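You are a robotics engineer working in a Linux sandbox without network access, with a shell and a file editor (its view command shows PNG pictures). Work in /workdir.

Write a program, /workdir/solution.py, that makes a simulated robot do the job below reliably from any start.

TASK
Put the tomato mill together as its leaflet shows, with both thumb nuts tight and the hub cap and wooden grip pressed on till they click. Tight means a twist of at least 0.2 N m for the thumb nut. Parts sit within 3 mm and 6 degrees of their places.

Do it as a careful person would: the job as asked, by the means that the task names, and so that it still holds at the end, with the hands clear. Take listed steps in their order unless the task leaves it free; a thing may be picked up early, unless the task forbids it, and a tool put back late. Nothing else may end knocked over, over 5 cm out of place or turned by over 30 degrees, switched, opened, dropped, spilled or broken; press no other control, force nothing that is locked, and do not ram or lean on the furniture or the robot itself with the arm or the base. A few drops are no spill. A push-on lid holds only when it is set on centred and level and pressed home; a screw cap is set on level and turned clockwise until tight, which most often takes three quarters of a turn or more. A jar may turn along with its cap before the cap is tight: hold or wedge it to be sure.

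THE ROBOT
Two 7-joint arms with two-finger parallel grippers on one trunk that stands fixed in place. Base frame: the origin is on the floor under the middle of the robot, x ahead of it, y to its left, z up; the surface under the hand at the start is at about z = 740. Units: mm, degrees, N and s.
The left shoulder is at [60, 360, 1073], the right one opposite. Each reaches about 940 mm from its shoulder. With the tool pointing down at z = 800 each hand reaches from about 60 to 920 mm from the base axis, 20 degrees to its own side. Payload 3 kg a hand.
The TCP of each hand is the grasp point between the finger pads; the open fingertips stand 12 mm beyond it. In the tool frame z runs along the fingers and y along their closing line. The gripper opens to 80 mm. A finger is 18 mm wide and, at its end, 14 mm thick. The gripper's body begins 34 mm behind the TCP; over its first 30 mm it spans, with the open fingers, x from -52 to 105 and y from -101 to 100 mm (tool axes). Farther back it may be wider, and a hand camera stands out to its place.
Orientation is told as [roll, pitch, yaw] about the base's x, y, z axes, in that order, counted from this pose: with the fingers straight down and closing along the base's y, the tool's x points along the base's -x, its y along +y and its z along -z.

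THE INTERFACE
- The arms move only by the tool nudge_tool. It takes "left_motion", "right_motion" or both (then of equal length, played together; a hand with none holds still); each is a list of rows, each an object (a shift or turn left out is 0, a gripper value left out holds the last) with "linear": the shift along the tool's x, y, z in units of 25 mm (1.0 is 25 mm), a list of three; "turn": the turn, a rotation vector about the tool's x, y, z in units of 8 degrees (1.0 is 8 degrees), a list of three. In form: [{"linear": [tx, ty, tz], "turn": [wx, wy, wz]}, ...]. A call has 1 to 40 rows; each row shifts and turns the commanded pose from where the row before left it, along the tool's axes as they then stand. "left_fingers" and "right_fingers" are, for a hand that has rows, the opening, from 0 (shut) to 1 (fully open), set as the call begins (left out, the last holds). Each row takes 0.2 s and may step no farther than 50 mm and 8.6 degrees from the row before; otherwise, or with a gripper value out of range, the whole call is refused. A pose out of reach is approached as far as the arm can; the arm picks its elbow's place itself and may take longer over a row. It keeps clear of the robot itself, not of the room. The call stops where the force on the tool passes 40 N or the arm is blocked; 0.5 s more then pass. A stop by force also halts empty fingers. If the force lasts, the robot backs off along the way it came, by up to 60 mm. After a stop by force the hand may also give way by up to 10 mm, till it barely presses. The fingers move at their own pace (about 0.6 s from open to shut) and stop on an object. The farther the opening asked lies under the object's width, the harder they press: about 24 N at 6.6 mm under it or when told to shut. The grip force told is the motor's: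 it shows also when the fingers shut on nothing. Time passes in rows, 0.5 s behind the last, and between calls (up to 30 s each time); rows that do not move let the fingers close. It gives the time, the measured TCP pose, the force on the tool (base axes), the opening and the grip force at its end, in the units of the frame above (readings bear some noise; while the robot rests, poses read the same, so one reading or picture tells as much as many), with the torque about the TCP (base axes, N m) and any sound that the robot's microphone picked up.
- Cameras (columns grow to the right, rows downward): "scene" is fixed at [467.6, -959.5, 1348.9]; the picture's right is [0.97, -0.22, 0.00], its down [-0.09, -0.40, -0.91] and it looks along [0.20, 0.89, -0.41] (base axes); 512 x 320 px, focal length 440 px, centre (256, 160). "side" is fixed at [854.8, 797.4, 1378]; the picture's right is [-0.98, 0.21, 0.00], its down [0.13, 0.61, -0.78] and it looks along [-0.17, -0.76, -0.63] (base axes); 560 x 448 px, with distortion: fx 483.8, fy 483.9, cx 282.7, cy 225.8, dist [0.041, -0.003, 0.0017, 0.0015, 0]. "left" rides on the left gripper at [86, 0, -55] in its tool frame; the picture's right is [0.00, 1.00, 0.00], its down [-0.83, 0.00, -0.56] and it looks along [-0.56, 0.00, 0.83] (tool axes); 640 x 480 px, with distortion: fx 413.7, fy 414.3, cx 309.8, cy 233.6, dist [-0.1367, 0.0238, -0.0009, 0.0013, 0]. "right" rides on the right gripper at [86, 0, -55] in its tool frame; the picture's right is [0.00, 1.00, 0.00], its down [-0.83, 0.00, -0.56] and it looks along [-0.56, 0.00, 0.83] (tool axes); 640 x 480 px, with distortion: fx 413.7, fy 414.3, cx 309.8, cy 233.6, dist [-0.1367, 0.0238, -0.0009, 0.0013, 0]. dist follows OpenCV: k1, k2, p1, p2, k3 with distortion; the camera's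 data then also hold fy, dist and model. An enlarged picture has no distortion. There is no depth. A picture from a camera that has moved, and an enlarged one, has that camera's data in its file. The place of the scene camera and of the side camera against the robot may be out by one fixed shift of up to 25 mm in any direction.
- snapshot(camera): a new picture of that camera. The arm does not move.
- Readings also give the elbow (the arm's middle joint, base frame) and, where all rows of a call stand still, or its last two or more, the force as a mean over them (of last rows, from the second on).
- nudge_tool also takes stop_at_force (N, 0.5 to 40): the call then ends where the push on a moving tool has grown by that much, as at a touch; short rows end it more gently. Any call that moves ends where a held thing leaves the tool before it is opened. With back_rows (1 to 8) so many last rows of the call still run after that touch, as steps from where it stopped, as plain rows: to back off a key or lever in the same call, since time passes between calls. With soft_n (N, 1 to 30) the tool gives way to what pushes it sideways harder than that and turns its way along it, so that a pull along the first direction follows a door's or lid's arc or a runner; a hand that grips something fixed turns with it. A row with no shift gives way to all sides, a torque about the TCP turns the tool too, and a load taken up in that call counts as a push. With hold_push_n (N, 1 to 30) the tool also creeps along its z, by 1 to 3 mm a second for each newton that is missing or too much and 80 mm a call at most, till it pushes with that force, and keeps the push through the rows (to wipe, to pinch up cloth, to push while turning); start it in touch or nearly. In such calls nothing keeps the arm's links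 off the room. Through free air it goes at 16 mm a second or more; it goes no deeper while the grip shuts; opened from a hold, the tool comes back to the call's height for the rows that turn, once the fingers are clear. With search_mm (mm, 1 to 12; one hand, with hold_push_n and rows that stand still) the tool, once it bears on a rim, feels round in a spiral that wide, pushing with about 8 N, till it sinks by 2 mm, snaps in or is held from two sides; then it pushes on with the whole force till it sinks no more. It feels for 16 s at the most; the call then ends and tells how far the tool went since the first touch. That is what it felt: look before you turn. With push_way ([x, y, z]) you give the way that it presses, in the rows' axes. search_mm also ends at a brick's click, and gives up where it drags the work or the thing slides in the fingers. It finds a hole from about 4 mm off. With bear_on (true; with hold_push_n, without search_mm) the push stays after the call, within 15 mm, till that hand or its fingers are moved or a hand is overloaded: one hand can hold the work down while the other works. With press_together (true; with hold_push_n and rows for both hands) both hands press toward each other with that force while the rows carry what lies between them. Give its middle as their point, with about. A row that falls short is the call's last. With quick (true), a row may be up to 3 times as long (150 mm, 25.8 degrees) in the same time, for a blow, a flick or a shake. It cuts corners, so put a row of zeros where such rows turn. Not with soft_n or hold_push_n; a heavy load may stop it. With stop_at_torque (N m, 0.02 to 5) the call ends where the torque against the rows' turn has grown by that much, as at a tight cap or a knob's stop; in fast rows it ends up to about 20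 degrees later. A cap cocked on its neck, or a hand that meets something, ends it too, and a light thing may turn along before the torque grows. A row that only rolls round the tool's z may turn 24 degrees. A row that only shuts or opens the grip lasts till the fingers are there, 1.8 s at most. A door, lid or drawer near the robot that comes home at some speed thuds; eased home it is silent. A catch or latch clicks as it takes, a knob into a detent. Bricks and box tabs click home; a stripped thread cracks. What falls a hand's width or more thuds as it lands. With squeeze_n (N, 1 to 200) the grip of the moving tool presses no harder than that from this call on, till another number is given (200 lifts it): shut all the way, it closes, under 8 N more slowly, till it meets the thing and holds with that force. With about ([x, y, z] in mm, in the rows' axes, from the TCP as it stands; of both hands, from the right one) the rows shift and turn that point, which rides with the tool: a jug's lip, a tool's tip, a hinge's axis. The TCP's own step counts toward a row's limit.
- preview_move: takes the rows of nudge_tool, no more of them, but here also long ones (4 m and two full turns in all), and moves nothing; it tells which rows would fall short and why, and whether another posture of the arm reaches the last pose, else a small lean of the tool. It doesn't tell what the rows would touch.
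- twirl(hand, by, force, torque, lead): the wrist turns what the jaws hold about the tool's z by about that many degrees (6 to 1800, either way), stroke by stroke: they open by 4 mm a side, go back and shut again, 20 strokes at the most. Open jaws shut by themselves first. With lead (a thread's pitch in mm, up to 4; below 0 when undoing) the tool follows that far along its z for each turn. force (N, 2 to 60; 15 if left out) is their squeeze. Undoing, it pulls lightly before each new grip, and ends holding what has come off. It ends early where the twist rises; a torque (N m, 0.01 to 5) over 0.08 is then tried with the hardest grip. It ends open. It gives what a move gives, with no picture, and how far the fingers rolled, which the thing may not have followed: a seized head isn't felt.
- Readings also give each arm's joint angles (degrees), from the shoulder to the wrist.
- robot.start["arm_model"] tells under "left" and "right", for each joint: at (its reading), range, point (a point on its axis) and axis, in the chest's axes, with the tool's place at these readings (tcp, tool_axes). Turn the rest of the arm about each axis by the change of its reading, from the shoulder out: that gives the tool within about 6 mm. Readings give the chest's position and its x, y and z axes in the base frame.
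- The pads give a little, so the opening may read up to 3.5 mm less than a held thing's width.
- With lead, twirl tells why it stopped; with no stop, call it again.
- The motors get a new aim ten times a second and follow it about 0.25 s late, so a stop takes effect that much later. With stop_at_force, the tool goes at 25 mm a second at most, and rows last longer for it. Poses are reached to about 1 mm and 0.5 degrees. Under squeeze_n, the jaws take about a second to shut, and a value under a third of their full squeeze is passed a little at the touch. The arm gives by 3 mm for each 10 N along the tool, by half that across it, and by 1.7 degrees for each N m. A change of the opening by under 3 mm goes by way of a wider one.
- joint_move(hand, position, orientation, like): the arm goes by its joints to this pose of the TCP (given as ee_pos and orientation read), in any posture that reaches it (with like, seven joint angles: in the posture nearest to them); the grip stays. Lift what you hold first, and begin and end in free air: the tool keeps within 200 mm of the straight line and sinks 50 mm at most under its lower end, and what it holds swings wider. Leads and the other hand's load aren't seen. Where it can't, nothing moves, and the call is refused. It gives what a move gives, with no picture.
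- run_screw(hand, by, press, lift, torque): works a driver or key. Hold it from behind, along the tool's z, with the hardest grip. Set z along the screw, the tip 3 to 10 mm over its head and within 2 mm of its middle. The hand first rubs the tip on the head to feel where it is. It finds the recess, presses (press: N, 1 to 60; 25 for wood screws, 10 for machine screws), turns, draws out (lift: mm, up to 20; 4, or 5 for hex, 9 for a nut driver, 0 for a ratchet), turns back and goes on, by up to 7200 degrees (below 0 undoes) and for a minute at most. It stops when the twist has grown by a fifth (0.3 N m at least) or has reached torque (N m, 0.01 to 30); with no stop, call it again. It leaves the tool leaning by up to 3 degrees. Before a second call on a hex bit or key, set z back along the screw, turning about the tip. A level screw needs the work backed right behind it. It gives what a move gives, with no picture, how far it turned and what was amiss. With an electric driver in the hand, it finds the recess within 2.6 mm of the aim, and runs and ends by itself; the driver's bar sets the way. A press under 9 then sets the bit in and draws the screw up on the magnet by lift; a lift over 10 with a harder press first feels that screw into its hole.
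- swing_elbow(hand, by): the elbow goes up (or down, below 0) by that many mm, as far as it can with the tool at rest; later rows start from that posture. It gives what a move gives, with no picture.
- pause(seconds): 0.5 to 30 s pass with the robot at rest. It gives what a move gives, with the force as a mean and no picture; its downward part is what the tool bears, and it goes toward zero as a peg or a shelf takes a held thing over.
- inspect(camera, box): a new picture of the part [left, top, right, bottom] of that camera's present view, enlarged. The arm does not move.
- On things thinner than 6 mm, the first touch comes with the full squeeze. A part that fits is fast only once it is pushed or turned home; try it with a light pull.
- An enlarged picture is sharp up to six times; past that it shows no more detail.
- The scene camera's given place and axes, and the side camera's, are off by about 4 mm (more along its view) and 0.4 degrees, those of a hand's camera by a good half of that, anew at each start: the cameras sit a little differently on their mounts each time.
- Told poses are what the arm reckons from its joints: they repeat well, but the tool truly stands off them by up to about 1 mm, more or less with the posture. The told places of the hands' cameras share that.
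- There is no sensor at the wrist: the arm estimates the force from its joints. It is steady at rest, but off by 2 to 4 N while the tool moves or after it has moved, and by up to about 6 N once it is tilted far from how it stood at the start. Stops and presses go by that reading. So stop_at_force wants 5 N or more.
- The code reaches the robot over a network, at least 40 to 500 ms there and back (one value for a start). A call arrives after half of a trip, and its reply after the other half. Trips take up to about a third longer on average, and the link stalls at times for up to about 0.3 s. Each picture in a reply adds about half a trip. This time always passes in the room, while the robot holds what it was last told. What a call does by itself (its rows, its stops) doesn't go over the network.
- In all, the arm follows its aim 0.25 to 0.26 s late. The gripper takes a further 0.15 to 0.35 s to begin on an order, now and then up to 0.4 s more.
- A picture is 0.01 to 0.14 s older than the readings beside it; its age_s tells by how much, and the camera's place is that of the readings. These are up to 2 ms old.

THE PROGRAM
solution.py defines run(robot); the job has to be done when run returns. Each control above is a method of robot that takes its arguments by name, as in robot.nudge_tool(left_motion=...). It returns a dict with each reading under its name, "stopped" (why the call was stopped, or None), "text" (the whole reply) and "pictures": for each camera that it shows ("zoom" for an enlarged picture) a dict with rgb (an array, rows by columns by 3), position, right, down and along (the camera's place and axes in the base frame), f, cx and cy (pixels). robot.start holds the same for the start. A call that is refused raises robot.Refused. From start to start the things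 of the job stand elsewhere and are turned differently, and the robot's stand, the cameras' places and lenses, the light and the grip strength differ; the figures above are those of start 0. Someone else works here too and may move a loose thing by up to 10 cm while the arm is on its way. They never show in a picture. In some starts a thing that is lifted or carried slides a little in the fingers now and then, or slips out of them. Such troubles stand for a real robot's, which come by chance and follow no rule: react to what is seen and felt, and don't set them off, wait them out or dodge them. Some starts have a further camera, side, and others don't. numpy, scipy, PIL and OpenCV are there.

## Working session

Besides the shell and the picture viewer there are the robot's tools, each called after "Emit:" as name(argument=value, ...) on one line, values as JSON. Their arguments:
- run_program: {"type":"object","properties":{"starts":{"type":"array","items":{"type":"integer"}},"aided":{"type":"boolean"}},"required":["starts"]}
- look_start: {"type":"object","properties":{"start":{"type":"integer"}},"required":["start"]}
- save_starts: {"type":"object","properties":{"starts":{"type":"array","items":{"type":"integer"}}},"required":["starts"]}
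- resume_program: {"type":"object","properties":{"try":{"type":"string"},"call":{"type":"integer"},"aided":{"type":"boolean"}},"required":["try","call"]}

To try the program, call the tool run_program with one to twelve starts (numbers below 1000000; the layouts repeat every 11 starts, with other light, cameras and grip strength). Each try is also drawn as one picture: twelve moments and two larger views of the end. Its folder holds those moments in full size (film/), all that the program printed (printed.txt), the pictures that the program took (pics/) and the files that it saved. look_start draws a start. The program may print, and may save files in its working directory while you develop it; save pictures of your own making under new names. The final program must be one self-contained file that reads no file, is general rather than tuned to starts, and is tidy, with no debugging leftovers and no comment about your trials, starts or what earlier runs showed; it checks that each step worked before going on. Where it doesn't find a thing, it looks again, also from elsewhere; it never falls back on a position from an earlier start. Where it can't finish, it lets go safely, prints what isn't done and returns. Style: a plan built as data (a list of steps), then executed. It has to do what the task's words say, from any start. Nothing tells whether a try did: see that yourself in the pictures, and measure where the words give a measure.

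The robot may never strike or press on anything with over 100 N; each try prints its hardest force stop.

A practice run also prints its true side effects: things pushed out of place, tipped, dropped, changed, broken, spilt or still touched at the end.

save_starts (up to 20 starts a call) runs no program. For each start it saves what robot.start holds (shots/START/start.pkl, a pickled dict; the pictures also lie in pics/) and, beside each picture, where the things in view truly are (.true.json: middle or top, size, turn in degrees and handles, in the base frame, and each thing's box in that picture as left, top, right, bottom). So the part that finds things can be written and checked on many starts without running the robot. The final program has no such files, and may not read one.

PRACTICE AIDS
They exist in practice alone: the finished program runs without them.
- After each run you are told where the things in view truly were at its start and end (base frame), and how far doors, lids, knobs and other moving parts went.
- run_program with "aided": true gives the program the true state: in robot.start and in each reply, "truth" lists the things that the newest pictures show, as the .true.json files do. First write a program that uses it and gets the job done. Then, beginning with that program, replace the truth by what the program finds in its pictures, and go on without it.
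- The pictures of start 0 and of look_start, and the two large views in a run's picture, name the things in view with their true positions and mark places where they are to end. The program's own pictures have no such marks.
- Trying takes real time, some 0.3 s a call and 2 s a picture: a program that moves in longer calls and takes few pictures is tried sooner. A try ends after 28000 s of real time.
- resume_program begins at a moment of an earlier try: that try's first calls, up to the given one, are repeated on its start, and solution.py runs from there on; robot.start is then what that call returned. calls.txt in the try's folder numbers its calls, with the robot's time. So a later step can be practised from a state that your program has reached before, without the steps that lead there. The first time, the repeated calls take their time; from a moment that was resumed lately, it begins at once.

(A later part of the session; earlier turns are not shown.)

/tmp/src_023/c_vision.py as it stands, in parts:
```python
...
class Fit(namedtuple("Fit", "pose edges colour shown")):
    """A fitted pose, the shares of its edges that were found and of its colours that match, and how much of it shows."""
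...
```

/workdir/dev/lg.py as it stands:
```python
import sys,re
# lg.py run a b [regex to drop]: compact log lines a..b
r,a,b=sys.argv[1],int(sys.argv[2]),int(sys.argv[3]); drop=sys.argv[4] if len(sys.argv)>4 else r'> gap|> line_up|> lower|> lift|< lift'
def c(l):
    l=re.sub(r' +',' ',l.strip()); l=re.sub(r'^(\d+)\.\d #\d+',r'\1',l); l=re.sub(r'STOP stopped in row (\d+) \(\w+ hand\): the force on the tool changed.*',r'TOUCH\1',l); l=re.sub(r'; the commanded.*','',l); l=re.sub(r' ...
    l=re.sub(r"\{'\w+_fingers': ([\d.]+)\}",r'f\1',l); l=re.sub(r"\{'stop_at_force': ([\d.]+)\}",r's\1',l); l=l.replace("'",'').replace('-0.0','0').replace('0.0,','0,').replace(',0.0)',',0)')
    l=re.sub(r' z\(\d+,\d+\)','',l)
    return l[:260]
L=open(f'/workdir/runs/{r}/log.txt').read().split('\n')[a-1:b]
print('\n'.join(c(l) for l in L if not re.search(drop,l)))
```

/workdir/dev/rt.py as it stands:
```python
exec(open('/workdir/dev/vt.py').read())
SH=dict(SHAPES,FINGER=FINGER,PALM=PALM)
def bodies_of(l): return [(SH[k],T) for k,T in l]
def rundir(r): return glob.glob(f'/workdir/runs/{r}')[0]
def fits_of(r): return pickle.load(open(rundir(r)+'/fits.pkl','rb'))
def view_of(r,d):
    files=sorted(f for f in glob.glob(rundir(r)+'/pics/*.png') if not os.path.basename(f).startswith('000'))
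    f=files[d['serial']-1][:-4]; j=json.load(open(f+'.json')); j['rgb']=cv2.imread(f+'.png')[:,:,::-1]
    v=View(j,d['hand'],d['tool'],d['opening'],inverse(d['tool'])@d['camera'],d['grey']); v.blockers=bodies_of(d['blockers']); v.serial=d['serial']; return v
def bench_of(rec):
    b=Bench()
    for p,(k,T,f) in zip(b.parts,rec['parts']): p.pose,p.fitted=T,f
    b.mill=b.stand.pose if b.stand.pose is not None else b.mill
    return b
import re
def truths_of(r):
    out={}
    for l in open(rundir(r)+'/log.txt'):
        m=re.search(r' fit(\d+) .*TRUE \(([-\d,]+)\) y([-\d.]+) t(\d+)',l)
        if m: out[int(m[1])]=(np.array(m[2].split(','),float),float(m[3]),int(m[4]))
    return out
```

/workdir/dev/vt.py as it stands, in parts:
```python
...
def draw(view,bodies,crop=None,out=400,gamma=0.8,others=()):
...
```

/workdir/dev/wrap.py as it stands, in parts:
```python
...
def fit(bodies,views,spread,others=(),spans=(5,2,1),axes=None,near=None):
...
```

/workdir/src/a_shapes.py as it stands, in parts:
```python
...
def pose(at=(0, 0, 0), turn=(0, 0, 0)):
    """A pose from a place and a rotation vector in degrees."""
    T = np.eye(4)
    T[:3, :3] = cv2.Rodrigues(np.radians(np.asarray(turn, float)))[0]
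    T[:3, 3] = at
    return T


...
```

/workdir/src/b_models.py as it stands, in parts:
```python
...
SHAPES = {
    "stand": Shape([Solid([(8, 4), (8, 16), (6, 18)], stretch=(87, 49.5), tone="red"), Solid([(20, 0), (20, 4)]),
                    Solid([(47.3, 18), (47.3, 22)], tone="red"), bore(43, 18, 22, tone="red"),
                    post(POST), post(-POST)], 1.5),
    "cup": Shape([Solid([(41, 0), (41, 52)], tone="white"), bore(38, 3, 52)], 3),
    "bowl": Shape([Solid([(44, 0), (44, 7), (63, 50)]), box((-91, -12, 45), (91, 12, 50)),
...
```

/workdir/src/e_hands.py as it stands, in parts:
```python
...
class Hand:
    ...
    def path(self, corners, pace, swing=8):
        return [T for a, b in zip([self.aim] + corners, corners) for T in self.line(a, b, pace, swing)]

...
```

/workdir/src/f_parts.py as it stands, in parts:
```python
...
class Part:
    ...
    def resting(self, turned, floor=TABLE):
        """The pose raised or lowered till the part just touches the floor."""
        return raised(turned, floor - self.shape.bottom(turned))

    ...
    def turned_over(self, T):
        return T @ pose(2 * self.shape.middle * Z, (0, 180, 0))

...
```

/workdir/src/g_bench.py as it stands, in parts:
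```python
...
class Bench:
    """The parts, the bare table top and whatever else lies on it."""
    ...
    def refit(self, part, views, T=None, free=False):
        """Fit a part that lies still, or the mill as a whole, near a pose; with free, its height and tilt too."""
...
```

```bash
cd /workdir; export OMP_NUM_THREADS=1 OPENBLAS_NUM_THREADS=1; grep -n "nut" runs/025_start9/log.txt | grep -E "fit[0-9]+ (refit (turned_best|look_close)|see_held|fit_on_guide|line_up)|sightings" | sed 's/  */ /g' | cut -c1-230 | head -60
```

```text
809: 988.9 #487 fit419 refit look_close nut ['l119'] e0.76 c0.75 s0.83 d (-0.1,0.9,0.1) (-0.0,-0.0,-0.0) mid (583.2,65.0,747.1) y0.0 t0.0 TRUE (583,65,747) y-8.0 t0 z(740,754)
817: 997.5 #493 fit420 see_held nut ['l120'] e0.77 c0.61 s0.82 d (-0.1,0.1,0.7) (-0.3,-0.2,-0.0) mid (583.6,65.1,761.9) y0.3 t0.3 TRUE (583,66,761) y-8.0 t0 z(754,768)
987:1160.0 #576 fit520 refit look_close nut ['l142'] e0.91 c0.81 s0.87 d (-0.4,0.1,0.0) (-0.0,-0.0,-0.0) mid (630.6,171.1,747.0) y0.0 t0.0 TRUE (630,172,747) y-8.0 t0 z(740,754)
995:1168.7 #582 fit521 see_held nut ['l143'] e0.85 c0.82 s0.83 d (0.5,-0.4,0.8) (-0.2,-0.5,0.0) mid (631.6,170.7,761.9) y0.0 t0.5 TRUE (631,171,762) y-9.0 t0 z(755,769)
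1011:1200.7 #596 sightings529 nut (673,252,747) t0 m0.87 sc0.94 q0.52 | (675,252,747) t179 m0.84 sc0.94 q0.47 | (675,253,754) t88 m0.57 sc0.61 q0.35 TRUE (675,253,747) y19.0 t180 z(740,754)
1018:1213.5 #601 fit530 refit turned_best nut ['l148'] e0.70 c0.75 s0.83 d (-1.8,2.3,-0.3) (0.0,0.0,-0.0) mid (671.1,254.6,746.7) y0.0 t0.0 TRUE (675,253,747) y19.0 t180 z(740,754)
1030:1222.9 #606 fit535 refit look_close nut ['l150'] e0.90 c0.81 s0.88 d (-0.6,-0.1,0.0) (-0.0,-0.0,-0.0) mid (636.7,70.3,747.0) y-0.0 t0.0 TRUE (637,71,747) y-8.0 t0 z(740,754)
1038:1231.5 #612 fit536 see_held nut ['l151'] e0.87 c0.80 s0.83 d (0.6,-0.3,0.2) (-0.0,-0.4,-0.0) mid (637.0,70.0,761.2) y-0.0 t0.5 TRUE (637,71,761) y-8.0 t0 z(754,768)
1042:1236.9 #615 fit539 see_held nut ['l152'] e0.84 c0.77 s0.83 d (0.5,-0.3,-0.3) (-0.2,-0.3,0.0) mid (771.7,41.9,936.1) y-18.9 t0.4 TRUE (771,43,936) y-27.0 t0 z(929,943)
1043:1236.9 #615 fit540 see_held nut ['l152'] e0.85 c0.77 s0.83 d (0.7,-0.4,4.5) (-0.2,-0.4,0.0) mid (771.9,41.8,936.0) y-18.9 t0.5 TRUE (771,43,936) y-27.0 t0 z(929,943)
1046:1236.9 #615 fit544 line_up nut ['l152'] e0.86 c0.78 s0.83 d (0.3,-0.0,-0.6) (-0.1,-0.2,0.0) mid (772.0,41.9,935.5) y-18.9 t0.6 TRUE (771,43,936) y-27.0 t0 z(929,943)
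1055:1242.5 #619 fit545 see_held nut ['l153'] e0.83 c0.75 s0.82 d (0.2,-0.1,-0.2) (-0.6,-0.7,-0.0) mid (770.7,41.4,916.5) y-18.9 t0.8 TRUE (770,42,916) y-27.0 t0 z(909,923)
1056:1242.5 #619 fit546 see_held nut ['l153'] e0.83 c0.75 s0.82 d (0.4,-0.3,4.6) (-0.6,-0.8,-0.0) mid (770.9,41.3,916.3) y-18.9 t0.9 TRUE (770,42,916) y-27.0 t0 z(909,923)
1059:1242.5 #619 fit550 line_up nut ['l153'] e0.83 c0.75 s0.82 d (0.0,-0.1,-0.2) (-0.1,-0.1,-0.0) mid (770.7,41.3,916.3) y-18.9 t1.0 TRUE (770,42,916) y-27.0 t0 z(909,923)
1085:1454.3 #636 fit553 fit_on_guide nut ['l154'] e0.85 c0.80 s0.79 d (-0.5,-0.1,-0.1) (0.1,-0.1,0.0) mid (769.8,41.2,908.9) y-94.3 t0.2 TRUE (770,41,909) y-57.0 t0 z(902,916)
1086:1454.3 #636 fit554 fit_on_guide nut ['l154'] e0.85 c0.79 s0.80 d (-1.0,-0.3,-4.5) (-0.0,0.2,0.0) mid (769.3,41.0,909.5) y-94.3 t0.2 TRUE (770,41,909) y-57.0 t0 z(902,916)
1098:1460.1 #640 fit559 refit look_close nut ['l156'] e0.67 c0.79 s0.87 d (1.6,2.7,-0.3) (-0.0,0.0,0.0) mid (673.8,253.5,746.7) y-0.0 t0.0 TRUE (675,253,747) y19.0 t180 z(740,754)
1106:1468.7 #646 fit560 see_held nut ['l157'] e0.75 c0.82 s0.83 d (-0.1,0.0,-1.3) (1.0,1.6,-0.0) mid (673.5,253.4,760.8) y0.1 t2.0 TRUE (675,253,763) y18.0 t180 z(756,770)
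1120:1498.8 #660 sightings567 nut (607,143,747) t0 m0.89 sc0.98 q0.49 | (608,142,747) t179 m0.81 sc0.95 q0.41 | (608,137,754) t90 m0.56 sc0.60 q0.33 TRUE (609,142,747) y108.0 t180 z(740,754)
1127:1511.6 #665 fit568 refit turned_best nut ['l162'] e0.69 c0.78 s0.86 d (-2.5,0.9,-0.3) (0.0,0.0,-0.0) mid (604.4,143.8,746.7) y0.0 t0.0 TRUE (609,142,747) y108.0 t180 z(740,754)
1137:1517.8 #670 fit571 refit look_close nut ['l164'] e0.67 c0.74 s0.87 d (0.2,-0.3,-0.3) (0.0,0.0,0.0) mid (607.4,142.4,746.7) y0.0 t0.0 TRUE (609,142,747) y108.0 t180 z(740,754)
1145:1526.5 #676 fit572 see_held nut ['l165'] e0.73 c0.80 s0.83 d (0.1,-0.0,-1.9) (0.9,1.7,0.0) mid (607.5,142.6,758.5) y-0.1 t1.9 TRUE (609,142,761) y108.0 t180 z(754,768)
1149:1532.1 #679 fit575 see_held nut ['l166'] e0.71 c0.80 s0.83 d (-0.0,-0.1,-0.2) (0.4,0.6,0.0) mid (781.7,197.4,935.7) y-4.1 t0.7 TRUE (783,197,938) y104.0 t178 z(930,946)
1152:1532.1 #679 fit580 line_up nut ['l166'] e0.70 c0.80 s0.83 d (-0.1,-0.4,-0.3) (-0.0,0.0,-0.0) mid (781.7,197.0,935.4) y-4.1 t0.7 TRUE (783,197,938) y104.0 t178 z(930,946)
1163:1543.5 #685 fit581 see_held nut ['l167'] e0.70 c0.77 s0.82 d (-0.2,0.2,-0.2) (0.8,1.2,-0.0) mid (781.6,197.2,914.9) y-4.6 t1.4 TRUE (782,197,917) y103.0 t178 z(910,925)
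1166:1543.5 #685 fit586 line_up nut ['l167'] e0.70 c0.77 s0.82 d (-0.2,0.2,0.1) (0.2,0.2,-0.0) mid (781.4,197.3,915.0) y-4.6 t1.7 TRUE (782,197,917) y103.0 t178 z(910,925)
1252:2172.0 #750 sightings591 nut (953,86,753) t90 m0.43 sc0.51 q0.21 | (774,-352,753) t90 m0.41 sc0.55 q0.14 | (959,-201,772) t89 m0.38 sc0.56 q0.07 TRUE (770,42,909) y-56.0 t0 z(902,916)
1261:2185.3 #755 fit594 fit_on_guide nut ['l172'] e0.82 c0.76 s0.77 d (-0.2,1.3,-3.4) (0.3,0.2,-0.0) mid (782.3,198.1,905.6) y-94.7 t0.3 TRUE (782,197,909) y-179.0 t180 z(902,916)
1376:2879.6 #838 sightings605 nut (832,-220,771) t89 m0.42 sc0.45 q0.25 | (817,-211,771) t89 m0.41 sc0.54 q0.14 | (774,-352,753) t90 m0.40 sc0.53 q0.14 TRUE (770,42,909) y-56.0 t0 z(902,916)
1385:2892.1 #843 fit608 fit_on_guide nut ['l178'] e0.82 c0.78 s0.74 d (-0.9,0.8,-3.7) (0.3,0.1,-0.0) mid (780.9,197.5,905.3) y-94.7 t0.3 TRUE (782,198,909) y12.0 t180 z(902,916)
1500:3589.1 #926 sightings619 nut (774,-352,753) t90 m0.40 sc0.54 q0.13 | (831,-211,772) t89 m0.39 sc0.50 q0.15 | (814,-211,772) t89 m0.39 sc0.52 q0.13 TRUE (770,42,909) y-56.0 t0 z(902,916)
1509:3602.4 #931 fit622 fit_on_guide nut ['l184'] e0.80 c0.79 s0.76 d (-0.3,1.4,-3.5) (0.2,0.2,-0.0) mid (781.6,198.2,905.5) y-94.6 t0.3 TRUE (782,198,909) y-148.0 t180 z(902,916)
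```

```bash
cd /workdir; export OMP_NUM_THREADS=1 OPENBLAS_NUM_THREADS=1; cat > /tmp/fl.py <<'E'
exec(open('/workdir/dev/rt.py').read())
r='025_start9'; F=fits_of(r); ims=[]
for i in (419,520,530,535,559,568,571):
    f=F[i]; vs=[view_of(r,d) for d in f['views']]; b=Bench(); part=next(p for p in b.parts if p.kind=='nut'); T=f['result'][0]
    out=[]
    for U in (T,part.resting(part.turned_over(T))):
        res=b.refit(part,vs,U); res=b.refit(part,vs,res.pose); out.append('%.2f'%res.quality); ims.append(draw(vs[0],[(part.shape,res.pose)],out=300))
    print(i,out)
cv2.imwrite('/tmp/a.png',np.vstack([np.hstack(ims[0::2][2:]),np.hstack(ims[1::2][2:])]))
E
python3 /tmp/fl.py
```

```text
419 ['0.02', '0.02']
520 ['0.05', '0.06']
530 ['0.00', '0.00']
535 ['0.07', '0.08']
559 ['0.03', '0.03']
568 ['0.01', '0.01']
571 ['0.03', '0.04']
```

View /tmp/a.png

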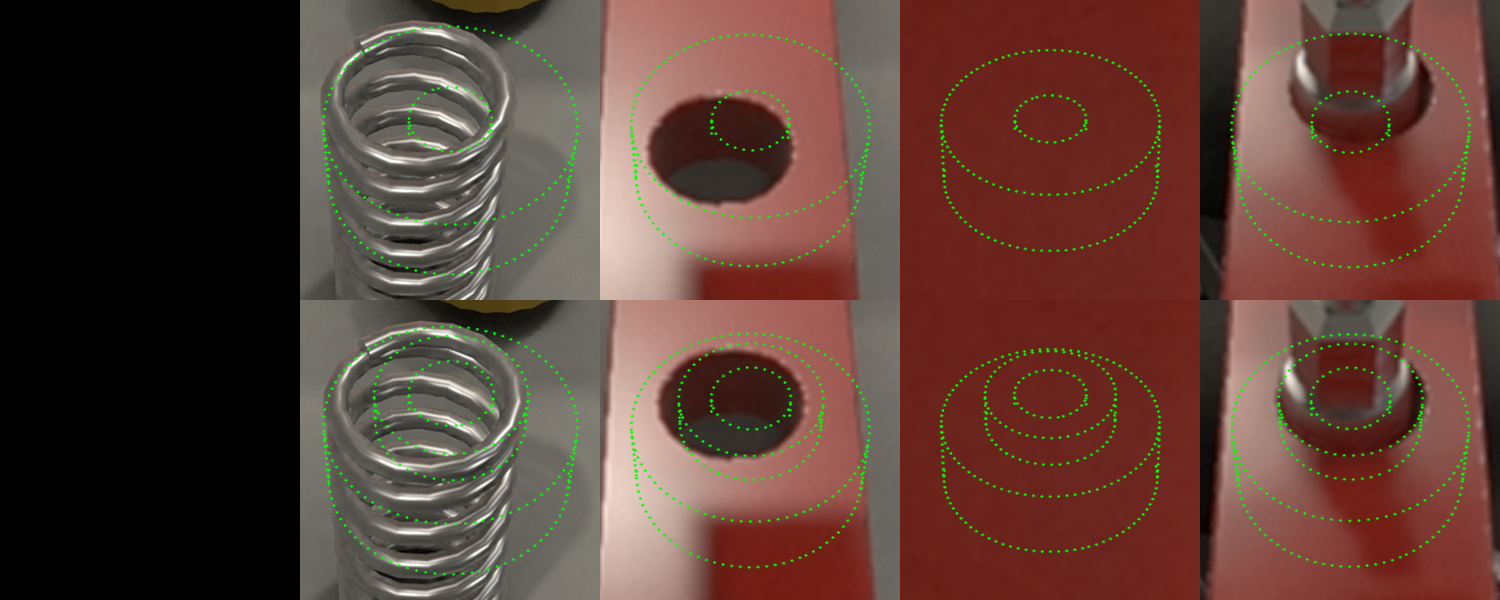

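```bash
cd /workdir; ls runs/025_start9/pics | grep png | tr '\n' ' ' | cut -c1-3000; ls runs/023*/pics -d
```

```text
000_left.png 000_right.png 000_scene.png 000_side.png 003_left.png 006_left.png 010_right.png 012_right.png 018_left.png 020_zoom.png 028_zoom.png 040_left.png 042_zoom.png 055_left.png 058_left.png 060_zoom.png 067_zoom.png 072_zoom.png 077_zoom.png 080_zoom.png 084_left.png 086_zoom.png 093_zoom.png 1001_right.png 1006_zoom.png 1009_zoom.png 101_zoom.png 102_zoom.png 106_zoom.png 107_zoom.png 1086_zoom.png 1092_zoom.png 1094_left.png 1096_zoom.png 1102_zoom.png 1109_left.png 1111_left.png 1114_right.png 1116_right.png 1120_zoom.png 1124_left.png 1126_left.png 1130_right.png 1132_right.png 1135_left.png 1137_left.png 113_zoom.png 1140_right.png 1142_right.png 1145_left.png 1147_left.png 114_zoom.png 1150_right.png 1152_right.png 117_zoom.png 118_zoom.png 126_right.png 128_zoom.png 135_zoom.png 147_left.png 149_zoom.png 155_zoom.png 163_left.png 166_left.png 169_right.png 171_right.png 177_zoom.png 182_zoom.png 186_left.png 188_zoom.png 194_zoom.png 204_left.png 206_zoom.png 213_zoom.png 216_zoom.png 221_zoom.png 224_zoom.png 228_right.png 231_zoom.png 237_zoom.png 248_left.png 250_zoom.png 257_zoom.png 264_left.png 266_left.png 270_right.png 272_right.png 277_zoom.png 282_left.png 284_zoom.png 290_zoom.png 300_left.png 302_zoom.png 308_zoom.png 315_zoom.png 316_zoom.png 320_zoom.png 321_zoom.png 324_zoom.png 325_zoom.png 330_left.png 332_zoom.png 338_zoom.png 346_left.png 348_left.png 351_right.png 353_right.png 358_zoom.png 361_left.png 363_zoom.png 370_zoom.png 373_zoom.png 379_zoom.png 383_zoom.png 386_left.png 388_zoom.png 394_zoom.png 403_left.png 405_zoom.png 411_zoom.png 418_left.png 421_left.png 424_right.png 426_right.png 431_zoom.png 435_left.png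 437_zoom.png 444_zoom.png 452_left.png 454_zoom.png 460_zoom.png 463_zoom.png 472_zoom.png 475_zoom.png 481_right.png 483_zoom.png 490_zoom.png 500_left.png 502_zoom.png 508_zoom.png 516_left.png 518_left.png 521_right.png 523_right.png 528_zoom.png 532_zoom.png 538_left.png 540_zoom.png 546_zoom.png 558_left.png 560_zoom.png 566_zoom.png 576_left.png 578_zoom.png 584_zoom.png 587_zoom.png 591_zoom.png 594_zoom.png 597_left.png 599_zoom.png 606_zoom.png 612_zoom.png 613_zoom.png 617_zoom.png 618_zoom.png 622_zoom.png 623_zoom.png 626_zoom.png 627_zoom.png 630_left.png 632_zoom.png 638_zoom.png 646_left.png 648_left.png 651_right.png 653_right.png 658_zoom.png 661_left.png 663_zoom.png 669_zoom.png 672_zoom.png 677_zoom.png 696_zoom.png 698_left.png 700_zoom.png 706_zoom.png 713_left.png 715_left.png 718_right.png 720_right.png 726_zoom.png 729_left.png 731_zoom.png 737_zoom.png 740_zoom.png 746_zoom.png 810_left.png 812_left.png 815_right.png 817_right.png 822_zoom.png 825_zoom.png 902_left.png 904_left.png 907_right.png 909_right.png 914_zoom.png 917_zoom.png 994_left.png 996_left.png 999_right.png 
runs/023_start14/pics
runs/023_start15/pics
runs/023_start16/pics
runs/023_start17/pics
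runs/023_start18/pics
runs/023_start2/pics
```

```bash
cd /workdir; export OMP_NUM_THREADS=1 OPENBLAS_NUM_THREADS=1; sed -i "s|files=sorted(f for f in glob.glob(rundir(r)+'/pics/\*.png') if not os.path.basename(f).startswith('000'))|files=sorted((f for f in glob.glob(rundir(r)+'/pics/*.png') if not os.path.basename(f).startswith('000')),key=lambda f:int(os.path.basename(f).split('_')[0]))|" dev/rt.py; python3 /tmp/fl.py
```

```text
419 ['0.76', '0.39']
520 ['0.91', '0.39']
530 ['0.71', '0.76']
535 ['0.90', '0.39']
559 ['0.70', '0.82']
568 ['0.71', '0.78']
571 ['0.71', '0.80']
```

View /tmp/a.png

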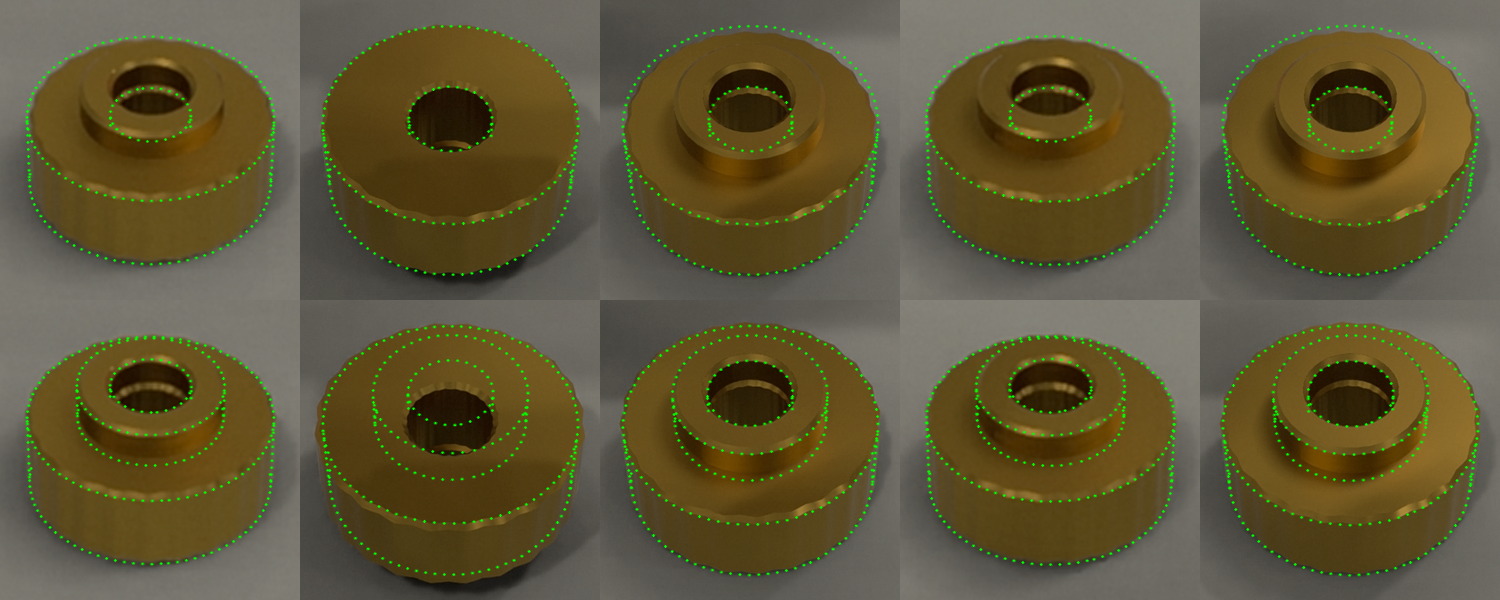

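```bash
cd /workdir; export OMP_NUM_THREADS=1 OPENBLAS_NUM_THREADS=1; cat > /tmp/fl2.py <<'E'
exec(open('/workdir/dev/rt.py').read())
import collections
res=collections.defaultdict(list)
for d in sorted(glob.glob('/workdir/runs/02[1-5]_*')):
    r=os.path.basename(d)
    try: F=fits_of(r)
    except Exception: continue
    TR=truths_of(r)
    for i,f in enumerate(F):
        if f['who']=='refit' and f['up'] in('look_close','turned_best') and f['bodies'][0][0] in('nut','cap','grip') and abs(f['result'][0][2,2])>.99 and Fit(*f['result']).quality>.4:
            k=f['bodies'][0][0]; vs=[view_of(r,d) for d in f['views']]
            if not f['views'][0]['zoom']: continue
            b=Bench(); part=next(p for p in b.parts if p.kind==k); T=f['result'][0]
            if T[2,2]<0: T=part.turned_over(T)
            q=[]
            for U in (T,part.resting(part.turned_over(T))):
                x=fit([(part.shape,U)],vs,(3,3,.4,.05,.05,0),bodies_of(f['others'])); q.append(x.quality)
            res[k,TR.get(i,(0,0,-1))[2]].append('%.2f/%.2f'%tuple(q))
for k in res: print(k,' '.join(res[k]))
E
python3 /tmp/fl2.py
```

```text
('grip', 0) 0.89/0.42 0.92/0.46 0.86/0.52 0.89/0.59 0.92/0.55 0.94/0.59 0.90/0.51 0.92/0.54 0.92/0.53 0.60/0.62 0.90/0.42 0.90/0.56 0.84/0.64 0.93/0.58 0.90/0.65 0.90/0.53 0.91/0.58 0.91/0.58 0.91/0.61 0.81/0.52 0.55/0.57 0.94/0.60 0.91/0.54 0.92/0.57
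('nut', 0) 0.87/0.47 0.85/0.47 0.83/0.41 0.88/0.40 0.89/0.46 0.87/0.37 0.90/0.40 0.92/0.47 0.82/0.57 0.82/0.46 0.88/0.40 0.87/0.43 0.82/0.47 0.90/0.46 0.76/0.42 0.89/0.37 0.81/0.47 0.85/0.52 0.87/0.42 0.90/0.40 0.87/0.46 0.87/0.41 0.84/0.47 0.84/0.47 0.84/0.47 0.84/0.47 0.88/0.39 0.85/0.47 0.88/0.40 0.76/0.40 0.91/0.39 0.90/0.38
('cap', 0) 0.91/0.61 0.88/0.58 0.85/0.62 0.89/0.67 0.75/0.59 0.78/0.60 0.90/0.68 0.90/0.66 0.88/0.65 0.90/0.64 0.90/0.65 0.88/0.62
('nut', -1) 0.84/0.48 0.84/0.47 0.84/0.47 0.84/0.47 0.84/0.48 0.84/0.48 0.84/0.48
('nut', 180) 0.71/0.76 0.70/0.82 0.71/0.78 0.71/0.81
```

```bash
cd /workdir; python3 dev/lg.py 025_start9 1660 1810 '\. [lr] |gap|lift' | cut -c1-250 | head -70
```

```text
4326 > survey crank
4350 sightings642 crank (958,-163,750) t89 m0.79 sc0.90 q0.41 | (963,-132,750) t89 m0.78 sc0.89 q0.41 | (959,-195,768) t89 m0.77 sc0.88 q0.41 TRUE (665,-81,748) y57.0 t153
4350 > seek_on_table crank
4350 > take_lookout right
4379 < take_lookout (1.0)
4379 fit643 refit turned_best crank [r195] e0.41 c0.89 s0.95 d (0.5,3.5,-0.1) (1.1,-0.2,0.7) mid (959.1,-159.2,749.8) y-90.2 t88.9 TRUE (665,-81,748) y57.0 t153
4379 fit644 refit search_about crank [r195, l191, l192, r193, r194] e0.42 c0.89 s0.98 d (-0.7,0,-0.1) (0.5,-0.8,-0.1) mid (958.3,-159.3,750.9) y-90.2 t88.1 TRUE (665,-81,748) y57.0 t153
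4379 fit645 refit search_about crank [r195, l191, l192, r193, r194] e0.36 c0.91 s1.00 d (0.1,-0.3,0) (0,0,2.6) mid (954.6,-161.6,754.0) y86.4 t0.0 TRUE (665,-81,748) y57.0 t153
4379 fit646 refit search_about crank [r195, l191, l192, r193, r194] e0.38 c0.93 s1.00 d (-0.4,0.1,0) (0,0,0.4) mid (953.4,-171.7,754.0) y84.2 t0.0 TRUE (665,-81,748) y57.0 t153
4379 fit647 refit search_about crank [r195, l191, l192, r193, r194] e0.36 c0.90 s0.98 d (4.0,0.5,0) (-0.5,-1.1,5.3) mid (959.4,-156.1,750.3) y75.5 t88.8 TRUE (665,-81,748) y57.0 t153
4379 fit648 refit search_about crank [r195, l191, l192, r193, r194] e0.39 c0.90 s0.98 d (-3.9,1.7,0) (1.0,-1.1,-6.0) mid (962.6,-132.9,750.8) y78.1 t89.0 TRUE (665,-81,748) y57.0 t153
4379 fit649 refit search_about crank [r195, l191, l192, r193, r194] e0.37 c0.93 s0.98 d (-2.1,-4.6,0) (0,-0.1,3.6) mid (957.8,-169.7,750.1) y-94.4 t89.9 TRUE (665,-81,748) y57.0 t153
4379 fit650 refit search_about crank [r195, l191, l192, r193, r194] e0.41 c0.90 s0.98 d (-2.6,-2.9,-0.2) (-0.5,-1.0,4.1) mid (959.0,-160.4,750.4) y-93.8 t89.0 TRUE (665,-81,748) y57.0 t153
4379 fit651 refit search_about crank [r195, l191, l192, r193, r194] e0.32 c0.77 s0.96 d (2.9,0.4,0.1) (-0.2,0.8,3.8) mid (956.6,-156.7,747.4) y99.4 t164.3 TRUE (665,-81,748) y57.0 t153
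4379 fit652 refit search_about crank [r195, l191, l192, r193, r194] e0.32 c0.77 s0.99 d (3.5,5.2,0.2) (0.1,-0.1,5.3) mid (959.6,-130.6,747.6) y91.8 t164.1 TRUE (665,-81,748) y57.0 t153
4379 fit653 refit search_about crank [r195, l191, l192, r193, r194] e0.34 c0.76 s0.98 d (-1.1,0.9,0.7) (0.7,0.1,-2.2) mid (958.0,-132.0,766.4) y-100.8 t0.7 TRUE (665,-81,748) y57.0 t153
4379 fit654 refit search_about crank [r195, l191, l192, r193, r194] e0.32 c0.75 s1.00 d (-0.4,-0.1,-0.2) (-1.4,3.4,-1.3) mid (953.3,-176.2,765.1) y82.6 t3.7 TRUE (665,-81,748) y57.0 t153
4379 fit655 refit search_about crank [r195, l191, l192, r193, r194] e0.40 c0.94 s0.84 d (-0.8,-0.5,-0.2) (4.1,-0.2,4.0) mid (954.9,-194.6,763.1) y170.8 t85.9 TRUE (665,-81,748) y57.0 t153
4379 fit656 refit search_about crank [r195, l191, l192, r193, r194] e0.47 c0.81 s0.88 d (-0.1,-0.7,-0.2) (4.7,-2.2,-1.8) mid (966.4,-192.8,762.2) y178.8 t85.3 TRUE (665,-81,748) y57.0 t153
4379 fit657 refit search_about crank [r195, l191, l192, r193, r194] e0.40 c0.85 s0.88 d (-2.8,-1.5,-3.3) (3.4,2.5,-1.8) mid (961.9,-194.9,758.5) y-7.1 t86.9 TRUE (665,-81,748) y57.0 t153
4379 fit658 refit search_about crank [r195, l191, l192, r193, r194] e0.37 c0.87 s0.89 d (1.1,-1.8,1.4) (5.3,-0.3,1.1) mid (953.3,-194.1,764.6) y-8.7 t84.7 TRUE (665,-81,748) y57.0 t153
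4379 fit659 refit search_about crank [r195, l191, l192, r193, r194] e0.28 c0.87 s0.98 d (2.9,0.7,0.8) (2.3,-0.2,-1.5) mid (952.0,-192.4,759.6) y-37.1 t165.4 TRUE (665,-81,748) y57.0 t153
4379 fit660 refit search_about crank [r195, l191, l192, r193, r194] e0.35 c0.63 s0.95 d (3.3,0.1,4.8) (3.2,-3.9,-1.9) mid (963.0,-135.0,762.2) y-112.4 t168.4 TRUE (665,-81,748) y57.0 t153
4379 fit661 refit search_about crank [r195, l191, l192, r193, r194] e0.35 c0.91 s0.98 d (-0.6,-3.7,0.4) (2.1,-3.0,1.2) mid (936.6,-156.6,771.5) y-97.3 t3.6 TRUE (665,-81,748) y57.0 t153
4379 fit662 refit search_about crank [r195, l191, l192, r193, r194] e0.34 c0.91 s0.99 d (-1.8,-1.3,0) (-2.1,-1.0,-0.1) mid (933.8,-162.1,772.7) y-98.8 t2.3 TRUE (665,-81,748) y57.0 t153
4379 fit663 refit search_about crank [r195, l191, l192, r193, r194] e0.41 c0.94 s0.87 d (-1.1,-0.4,-0.2) (4.6,-0.1,4.1) mid (948.5,-194.5,769.3) y171.0 t85.5 TRUE (665,-81,748) y57.0 t153
4379 fit664 refit search_about crank [r195, l191, l192, r193, r194] e0.34 c0.79 s0.98 d (-3.1,-0.2,-1.8) (1.5,0.8,-4.3) mid (956.6,-126.8,766.5) y75.4 t91.1 TRUE (665,-81,748) y57.0 t153
4379 fit665 refit search_about crank [r195, l191, l192, r193, r194] e0.38 c0.85 s0.85 d (-3.6,-0.3,-2.0) (0.8,4.7,-3.1) mid (955.2,-194.3,764.4) y-8.8 t89.8 TRUE (665,-81,748) y57.0 t153
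4379 fit666 refit search_about crank [r195, l191, l192, r193, r194] e0.42 c0.68 s0.90 d (-0.5,0.6,-0.1) (3.0,2.2,-1.8) mid (968.8,-191.3,767.9) y-2.5 t87.1 TRUE (665,-81,748) y57.0 t153
4379 fit667 refit search_about crank [r195, l191, l192, r193, r194] e0.27 c0.89 s0.98 d (-0.3,-1.9,-0.3) (0.9,-0.2,-2.3) mid (948.7,-195.6,764.9) y-28.3 t164.5 TRUE (665,-81,748) y57.0 t153
4379 fit668 refit search_about crank [r195, l191, l192, r193, r194] e0.30 c0.54 s0.92 d (3.0,-3.3,2.4) (-1.8,-2.9,-3.6) mid (964.3,-142.5,766.9) y-160.9 t166.0 TRUE (665,-81,748) y57.0 t153
4379 fit669 refit search_about crank [r195, l191, l192, r193, r194] e0.40 c0.92 s0.98 d (-1.2,1.5,0.2) (-1.5,-3.6,-1.2) mid (953.8,-161.1,756.2) y81.4 t8.3 TRUE (665,-81,748) y57.0 t153
4379 fit670 refit search_about crank [r195, l191, l192, r193, r194] e0.42 c0.94 s0.98 d (0.2,0.4,-1.3) (0.6,-4.7,-4.0) mid (953.0,-171.8,755.5) y83.6 t7.4 TRUE (665,-81,748) y57.0 t153
4379 fit671 refit search_about crank [r195, l191, l192, r193, r194] e0.40 c0.95 s0.97 d (0.1,-1.0,0.3) (-0.9,-3.0,-0.2) mid (951.7,-171.2,756.8) y-98.8 t8.9 TRUE (665,-81,748) y57.0 t153
4379 fit672 refit search_about crank [r195, l191, l192, r193, r194] e0.38 c0.92 s0.96 d (0.4,-0.9,-0.3) (-0.6,-2.8,0) mid (958.1,-132.1,756.1) y-98.6 t9.1 TRUE (665,-81,748) y57.0 t153
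4379 fit673 refit search_about crank [r195, l191, l192, r193, r194] e0.32 c0.77 s0.98 d (-0.5,-0.4,0.5) (-0.9,-2.3,0.3) mid (963.6,-133.1,761.6) y-92.7 t11.4 TRUE (665,-81,748) y57.0 t153
4379 fit674 refit search_about crank [r195, l191, l192, r193, r194] e0.24 c0.83 s1.00 d (-1.0,-1.3,-1.2) (1.6,0.8,0.3) mid (953.0,-173.5,760.3) y93.9 t10.4 TRUE (665,-81,748) y57.0 t153
4379 fit675 refit search_about crank [r195, l191, l192, r193, r194] e0.33 c0.81 s0.95 d (-2.6,1.0,0.3) (-1.0,0.3,-2.1) mid (962.8,-135.7,761.4) y-114.4 t13.0 TRUE (665,-81,748) y57.0 t153
4379 fit676 refit search_about crank [r195, l191, l192, r193, r194] e0.28 c0.81 s1.00 d (0.3,-4.0,0.6) (-0.5,-4.3,0.5) mid (957.2,-153.2,761.4) y85.6 t12.7 TRUE (665,-81,748) y57.0 t153
4379 fit677 refit search_about crank [r195, l191, l192, r193, r194] e0.37 c0.93 s0.97 d (-0.2,-1.8,-0.8) (1.0,-5.8,0.1) mid (952.3,-169.4,758.1) y85.4 t19.4 TRUE (665,-81,748) y57.0 t153
4379 fit678 refit search_about crank [r195, l191, l192, r193, r194] e0.34 c0.92 s0.91 d (0.2,-2.6,1.9) (-2.4,6.2,3.0) mid (958.9,-152.3,757.4) y69.5 t30.2 TRUE (665,-81,748) y57.0 t153
4379 fit679 refit search_about crank [r195, l191, l192, r193, r194] e0.36 c0.93 s0.95 d (0.7,0.3,2.9) (6.7,-0.1,-8.6) mid (957.2,-133.3,758.2) y-93.8 t25.6 TRUE (665,-81,748) y57.0 t153
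4379 fit680 refit search_about crank [r195, l191, l192, r193, r194] e0.34 c0.73 s0.95 d (1.7,-1.0,-0.8) (1.1,-1.4,3.6) mid (961.3,-172.9,756.7) y-95.8 t23.8 TRUE (665,-81,748) y57.0 t153
4379 fit681 refit search_about crank [r195, l191, l192, r193, r194] e0.30 c0.82 s0.98 d (0.2,3.0,1.0) (1.3,2.9,-0.2) mid (952.7,-167.4,767.9) y-107.8 t25.7 TRUE (665,-81,748) y57.0 t153
4379 fit682 refit search_about crank [r195, l191, l192, r193, r194] e0.31 c0.79 s0.98 d (2.5,0.9,0.1) (3.0,3.6,0.2) mid (958.2,-160.6,766.4) y-108.1 t27.2 TRUE (665,-81,748) y57.0 t153
4379 fit683 refit search_about crank [r195, l191, l192, r193, r194] e0.30 c0.84 s0.98 d (-1.2,0,-0.2) (-3.2,-3.0,-0.2) mid (956.1,-136.2,767.7) y-84.6 t28.6 TRUE (665,-81,748) y57.0 t153
4379 fit684 refit search_about crank [r195, l191, l192, r193, r194] e0.26 c0.80 s0.99 d (0.6,-0.6,1.2) (-1.8,0.5,3.0) mid (961.1,-192.1,768.5) y-28.4 t25.6 TRUE (665,-81,748) y57.0 t153
4379 fit685 refit search_about crank [r195, l191, l192, r193, r194] e0.36 c0.87 s0.88 d (0.8,-0.5,1.4) (2.0,1.0,1.3) mid (967.8,-193.7,752.2) y178.7 t100.0 TRUE (665,-81,748) y57.0 t153
4379 fit686 refit search_about crank [r195, l191, l192, r193, r194] e0.38 c0.88 s0.98 d (0.5,-3.7,0.6) (3.5,4.8,-0.8) mid (955.8,-162.0,750.2) y80.1 t107.3 TRUE (665,-81,748) y57.0 t153
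4379 fit687 refit search_about crank [r195, l191, l192, r193, r194] e0.43 c0.93 s0.97 d (1.0,-0.1,0.6) (-0.7,-2.2,0.1) mid (956.3,-158.4,754.3) y74.4 t75.7 TRUE (665,-81,748) y57.0 t153
4379 fit688 refit search_about crank [r195, l191, l192, r193, r194] e0.37 c0.84 s0.90 d (-2.1,0,0.8) (-2.7,2.3,2.7) mid (963.0,-193.7,753.9) y171.1 t81.1 TRUE (665,-81,748) y57.0 t153
4379 fit689 refit search_about crank [r195, l191, l192, r193, r194] e0.40 c0.87 s0.98 d (-3.3,-2.6,-2.6) (1.5,-4.3,-2.9) mid (957.8,-133.4,755.9) y68.3 t87.6 TRUE (665,-81,748) y57.0 t153
4379 fit690 refit search_about crank [r195, l191, l192, r193, r194] e0.38 c0.94 s0.86 d (1.8,-0.7,3.1) (5.7,2.6,3.2) mid (957.3,-193.9,762.3) y164.2 t86.5 TRUE (665,-81,748) y57.0 t153
4379 fit691 refit search_about crank [r195, l191, l192, r193, r194] e0.42 c0.90 s0.96 d (1.6,1.1,0.6) (-6.9,-9.1,1.9) mid (955.9,-148.9,755.9) y82.1 t78.8 TRUE (665,-81,748) y57.0 t153
4379 fit692 refit search_about crank [r195, l191, l192, r193, r194] e0.42 c0.92 s0.96 d (2.7,0.5,1.2) (-11.4,-6.9,7.5) mid (955.6,-156.4,755.1) y78.2 t79.1 TRUE (665,-81,748) y57.0 t153
4379 fit693 refit search_about crank [r195, l191, l192, r193, r194] e0.39 c0.93 s0.99 d (-0.9,-2.3,-0.7) (2.0,0.2,1.0) mid (957.2,-139.1,749.8) y77.8 t115.5 TRUE (665,-81,748) y57.0 t153
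4379 fit694 refit search_about crank [r195, l191, l192, r193, r194] e0.38 c0.87 s0.99 d (0.1,3.6,1.0) (0.2,-1.8,1.8) mid (955.1,-146.7,751.6) y78.5 t113.2 TRUE (665,-81,748) y57.0 t153
4379 fit695 refit search_about crank [r195, l191, l192, r193, r194] e0.45 c0.88 s0.95 d (-4.5,-1.7,-4.3) (7.0,6.7,-3.2) mid (962.9,-132.8,752.4) y79.7 t72.7 TRUE (665,-81,748) y57.0 t153
4379 fit696 refit search_about crank [r195, l191, l192, r193, r194] e0.36 c0.82 s0.94 d (0.6,-0.9,1.7) (-1.1,2.5,0.4) mid (968.1,-193.9,758.4) y171.6 t66.4 TRUE (665,-81,748) y57.0 t153
4379 fit697 refit search_about crank [r195, l191, l192, r193, r194] e0.45 c0.94 s0.83 d (-2.1,-5.0,-0.9) (6.8,-3.2,-3.3) mid (962.4,-195.6,763.0) y166.5 t85.2 TRUE (665,-81,748) y57.0 t153
4379 fit698 refit search_about crank [r195, l191, l192, r193, r194] e0.32 c0.90 s0.81 d (-2.0,1.0,-0.1) (-3.3,-0.1,-4.0) mid (966.3,-147.5,763.3) y10.5 t89.2 TRUE (665,-81,748) y57.0 t153
4379 fit699 refit search_about crank [r195, l191, l192, r193, r194] e0.35 c0.89 s0.84 d (-2.0,-2.9,0.8) (4.4,-1.2,-1.6) mid (953.7,-194.4,761.6) y176.7 t83.1 TRUE (665,-81,748) y57.0 t153
4379 fit700 refit search_about crank [r195, l191, l192, r193, r194] e0.45 c0.65 s0.85 d (-0.2,1.0,0.1) (0.8,2.1,1.2) mid (967.3,-190.9,761.0) y178.2 t86.9 TRUE (665,-81,748) y57.0 t153
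4379 fit701 refit search_about crank [r195, l191, l192, r193, r194] e0.47 c0.94 s0.98 d (-1.0,1.0,-1.4) (-3.8,-1.5,1.8) mid (955.1,-171.9,753.6) y-94.8 t76.1 TRUE (665,-81,748) y57.0 t153
4379 fit702 refit search_about crank [r195, l191, l192, r193, r194] e0.45 c0.91 s0.96 d (-3.8,-0.3,-2.8) (-8.5,-0.6,6.3) mid (955.8,-164.9,754.1) y-99.5 t75.6 TRUE (665,-81,748) y57.0 t153
4379 fit703 refit search_about crank [r195, l191, l192, r193, r194] e0.40 c0.92 s0.98 d (-0.4,2.8,-1.9) (-2.0,1.9,4.8) mid (958.3,-160.8,748.4) y-95.6 t103.6 TRUE (665,-81,748) y57.0 t153
4379 fit704 refit search_about crank [r195, l191, l192, r193, r194] e0.36 c0.85 s0.97 d (0.2,4.2,1.4) (0.5,2.6,1.4) mid (960.5,-132.8,750.6) y-94.4 t104.6 TRUE (665,-81,748) y57.0 t153
4379 fit705 refit search_about crank [r195, l191, l192, r193, r194] e0.41 c0.69 s0.85 d (-0.1,-0.6,0.9) (4.3,2.6,1.1) mid (966.7,-192.6,757.5) y1.3 t86.9 TRUE (665,-81,748) y57.0 t153
4379 fit706 refit search_about crank [r195, l191, l192, r193, r194] e0.38 c0.79 s0.85 d (-1.0,1.8,-0.6) (-0.7,-0.6,-3.7) mid (959.8,-192.6,755.9) y-5.2 t91.9 TRUE (665,-81,748) y57.0 t153
4379 fit707 refit search_about crank [r195, l191, l192, r193, r194] e0.33 c0.80 s0.98 d (-0.4,1.7,1.2) (0.6,-1.3,-0.6) mid (966.7,-134.3,756.2) y-101.2 t87.6 TRUE (665,-81,748) y57.0 t153
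```

```bash
cd /workdir; export OMP_NUM_THREADS=1 OPENBLAS_NUM_THREADS=1; cat > /tmp/v1.py <<'E'
exec(open('/workdir/dev/rt.py').read())
r='025_start9'; F=fits_of(r); f=F[644]; vs=[view_of(r,d) for d in f['views']]
ims=[cv2.resize((255*(v.image/255)**.8).astype(np.uint8)[::-1,::-1,::-1],(640,480)) for v in vs]
ims.append(draw(vs[3],[(SHAPES['crank'],pose((665,-81,748)))],out=480)); ims[-1]=cv2.resize(ims[-1],(640,480))
cv2.imwrite('/tmp/a.png',np.vstack([np.hstack(ims[:3]),np.hstack(ims[3:])]))
E
python3 /tmp/v1.py
```

```text
(no output)
```

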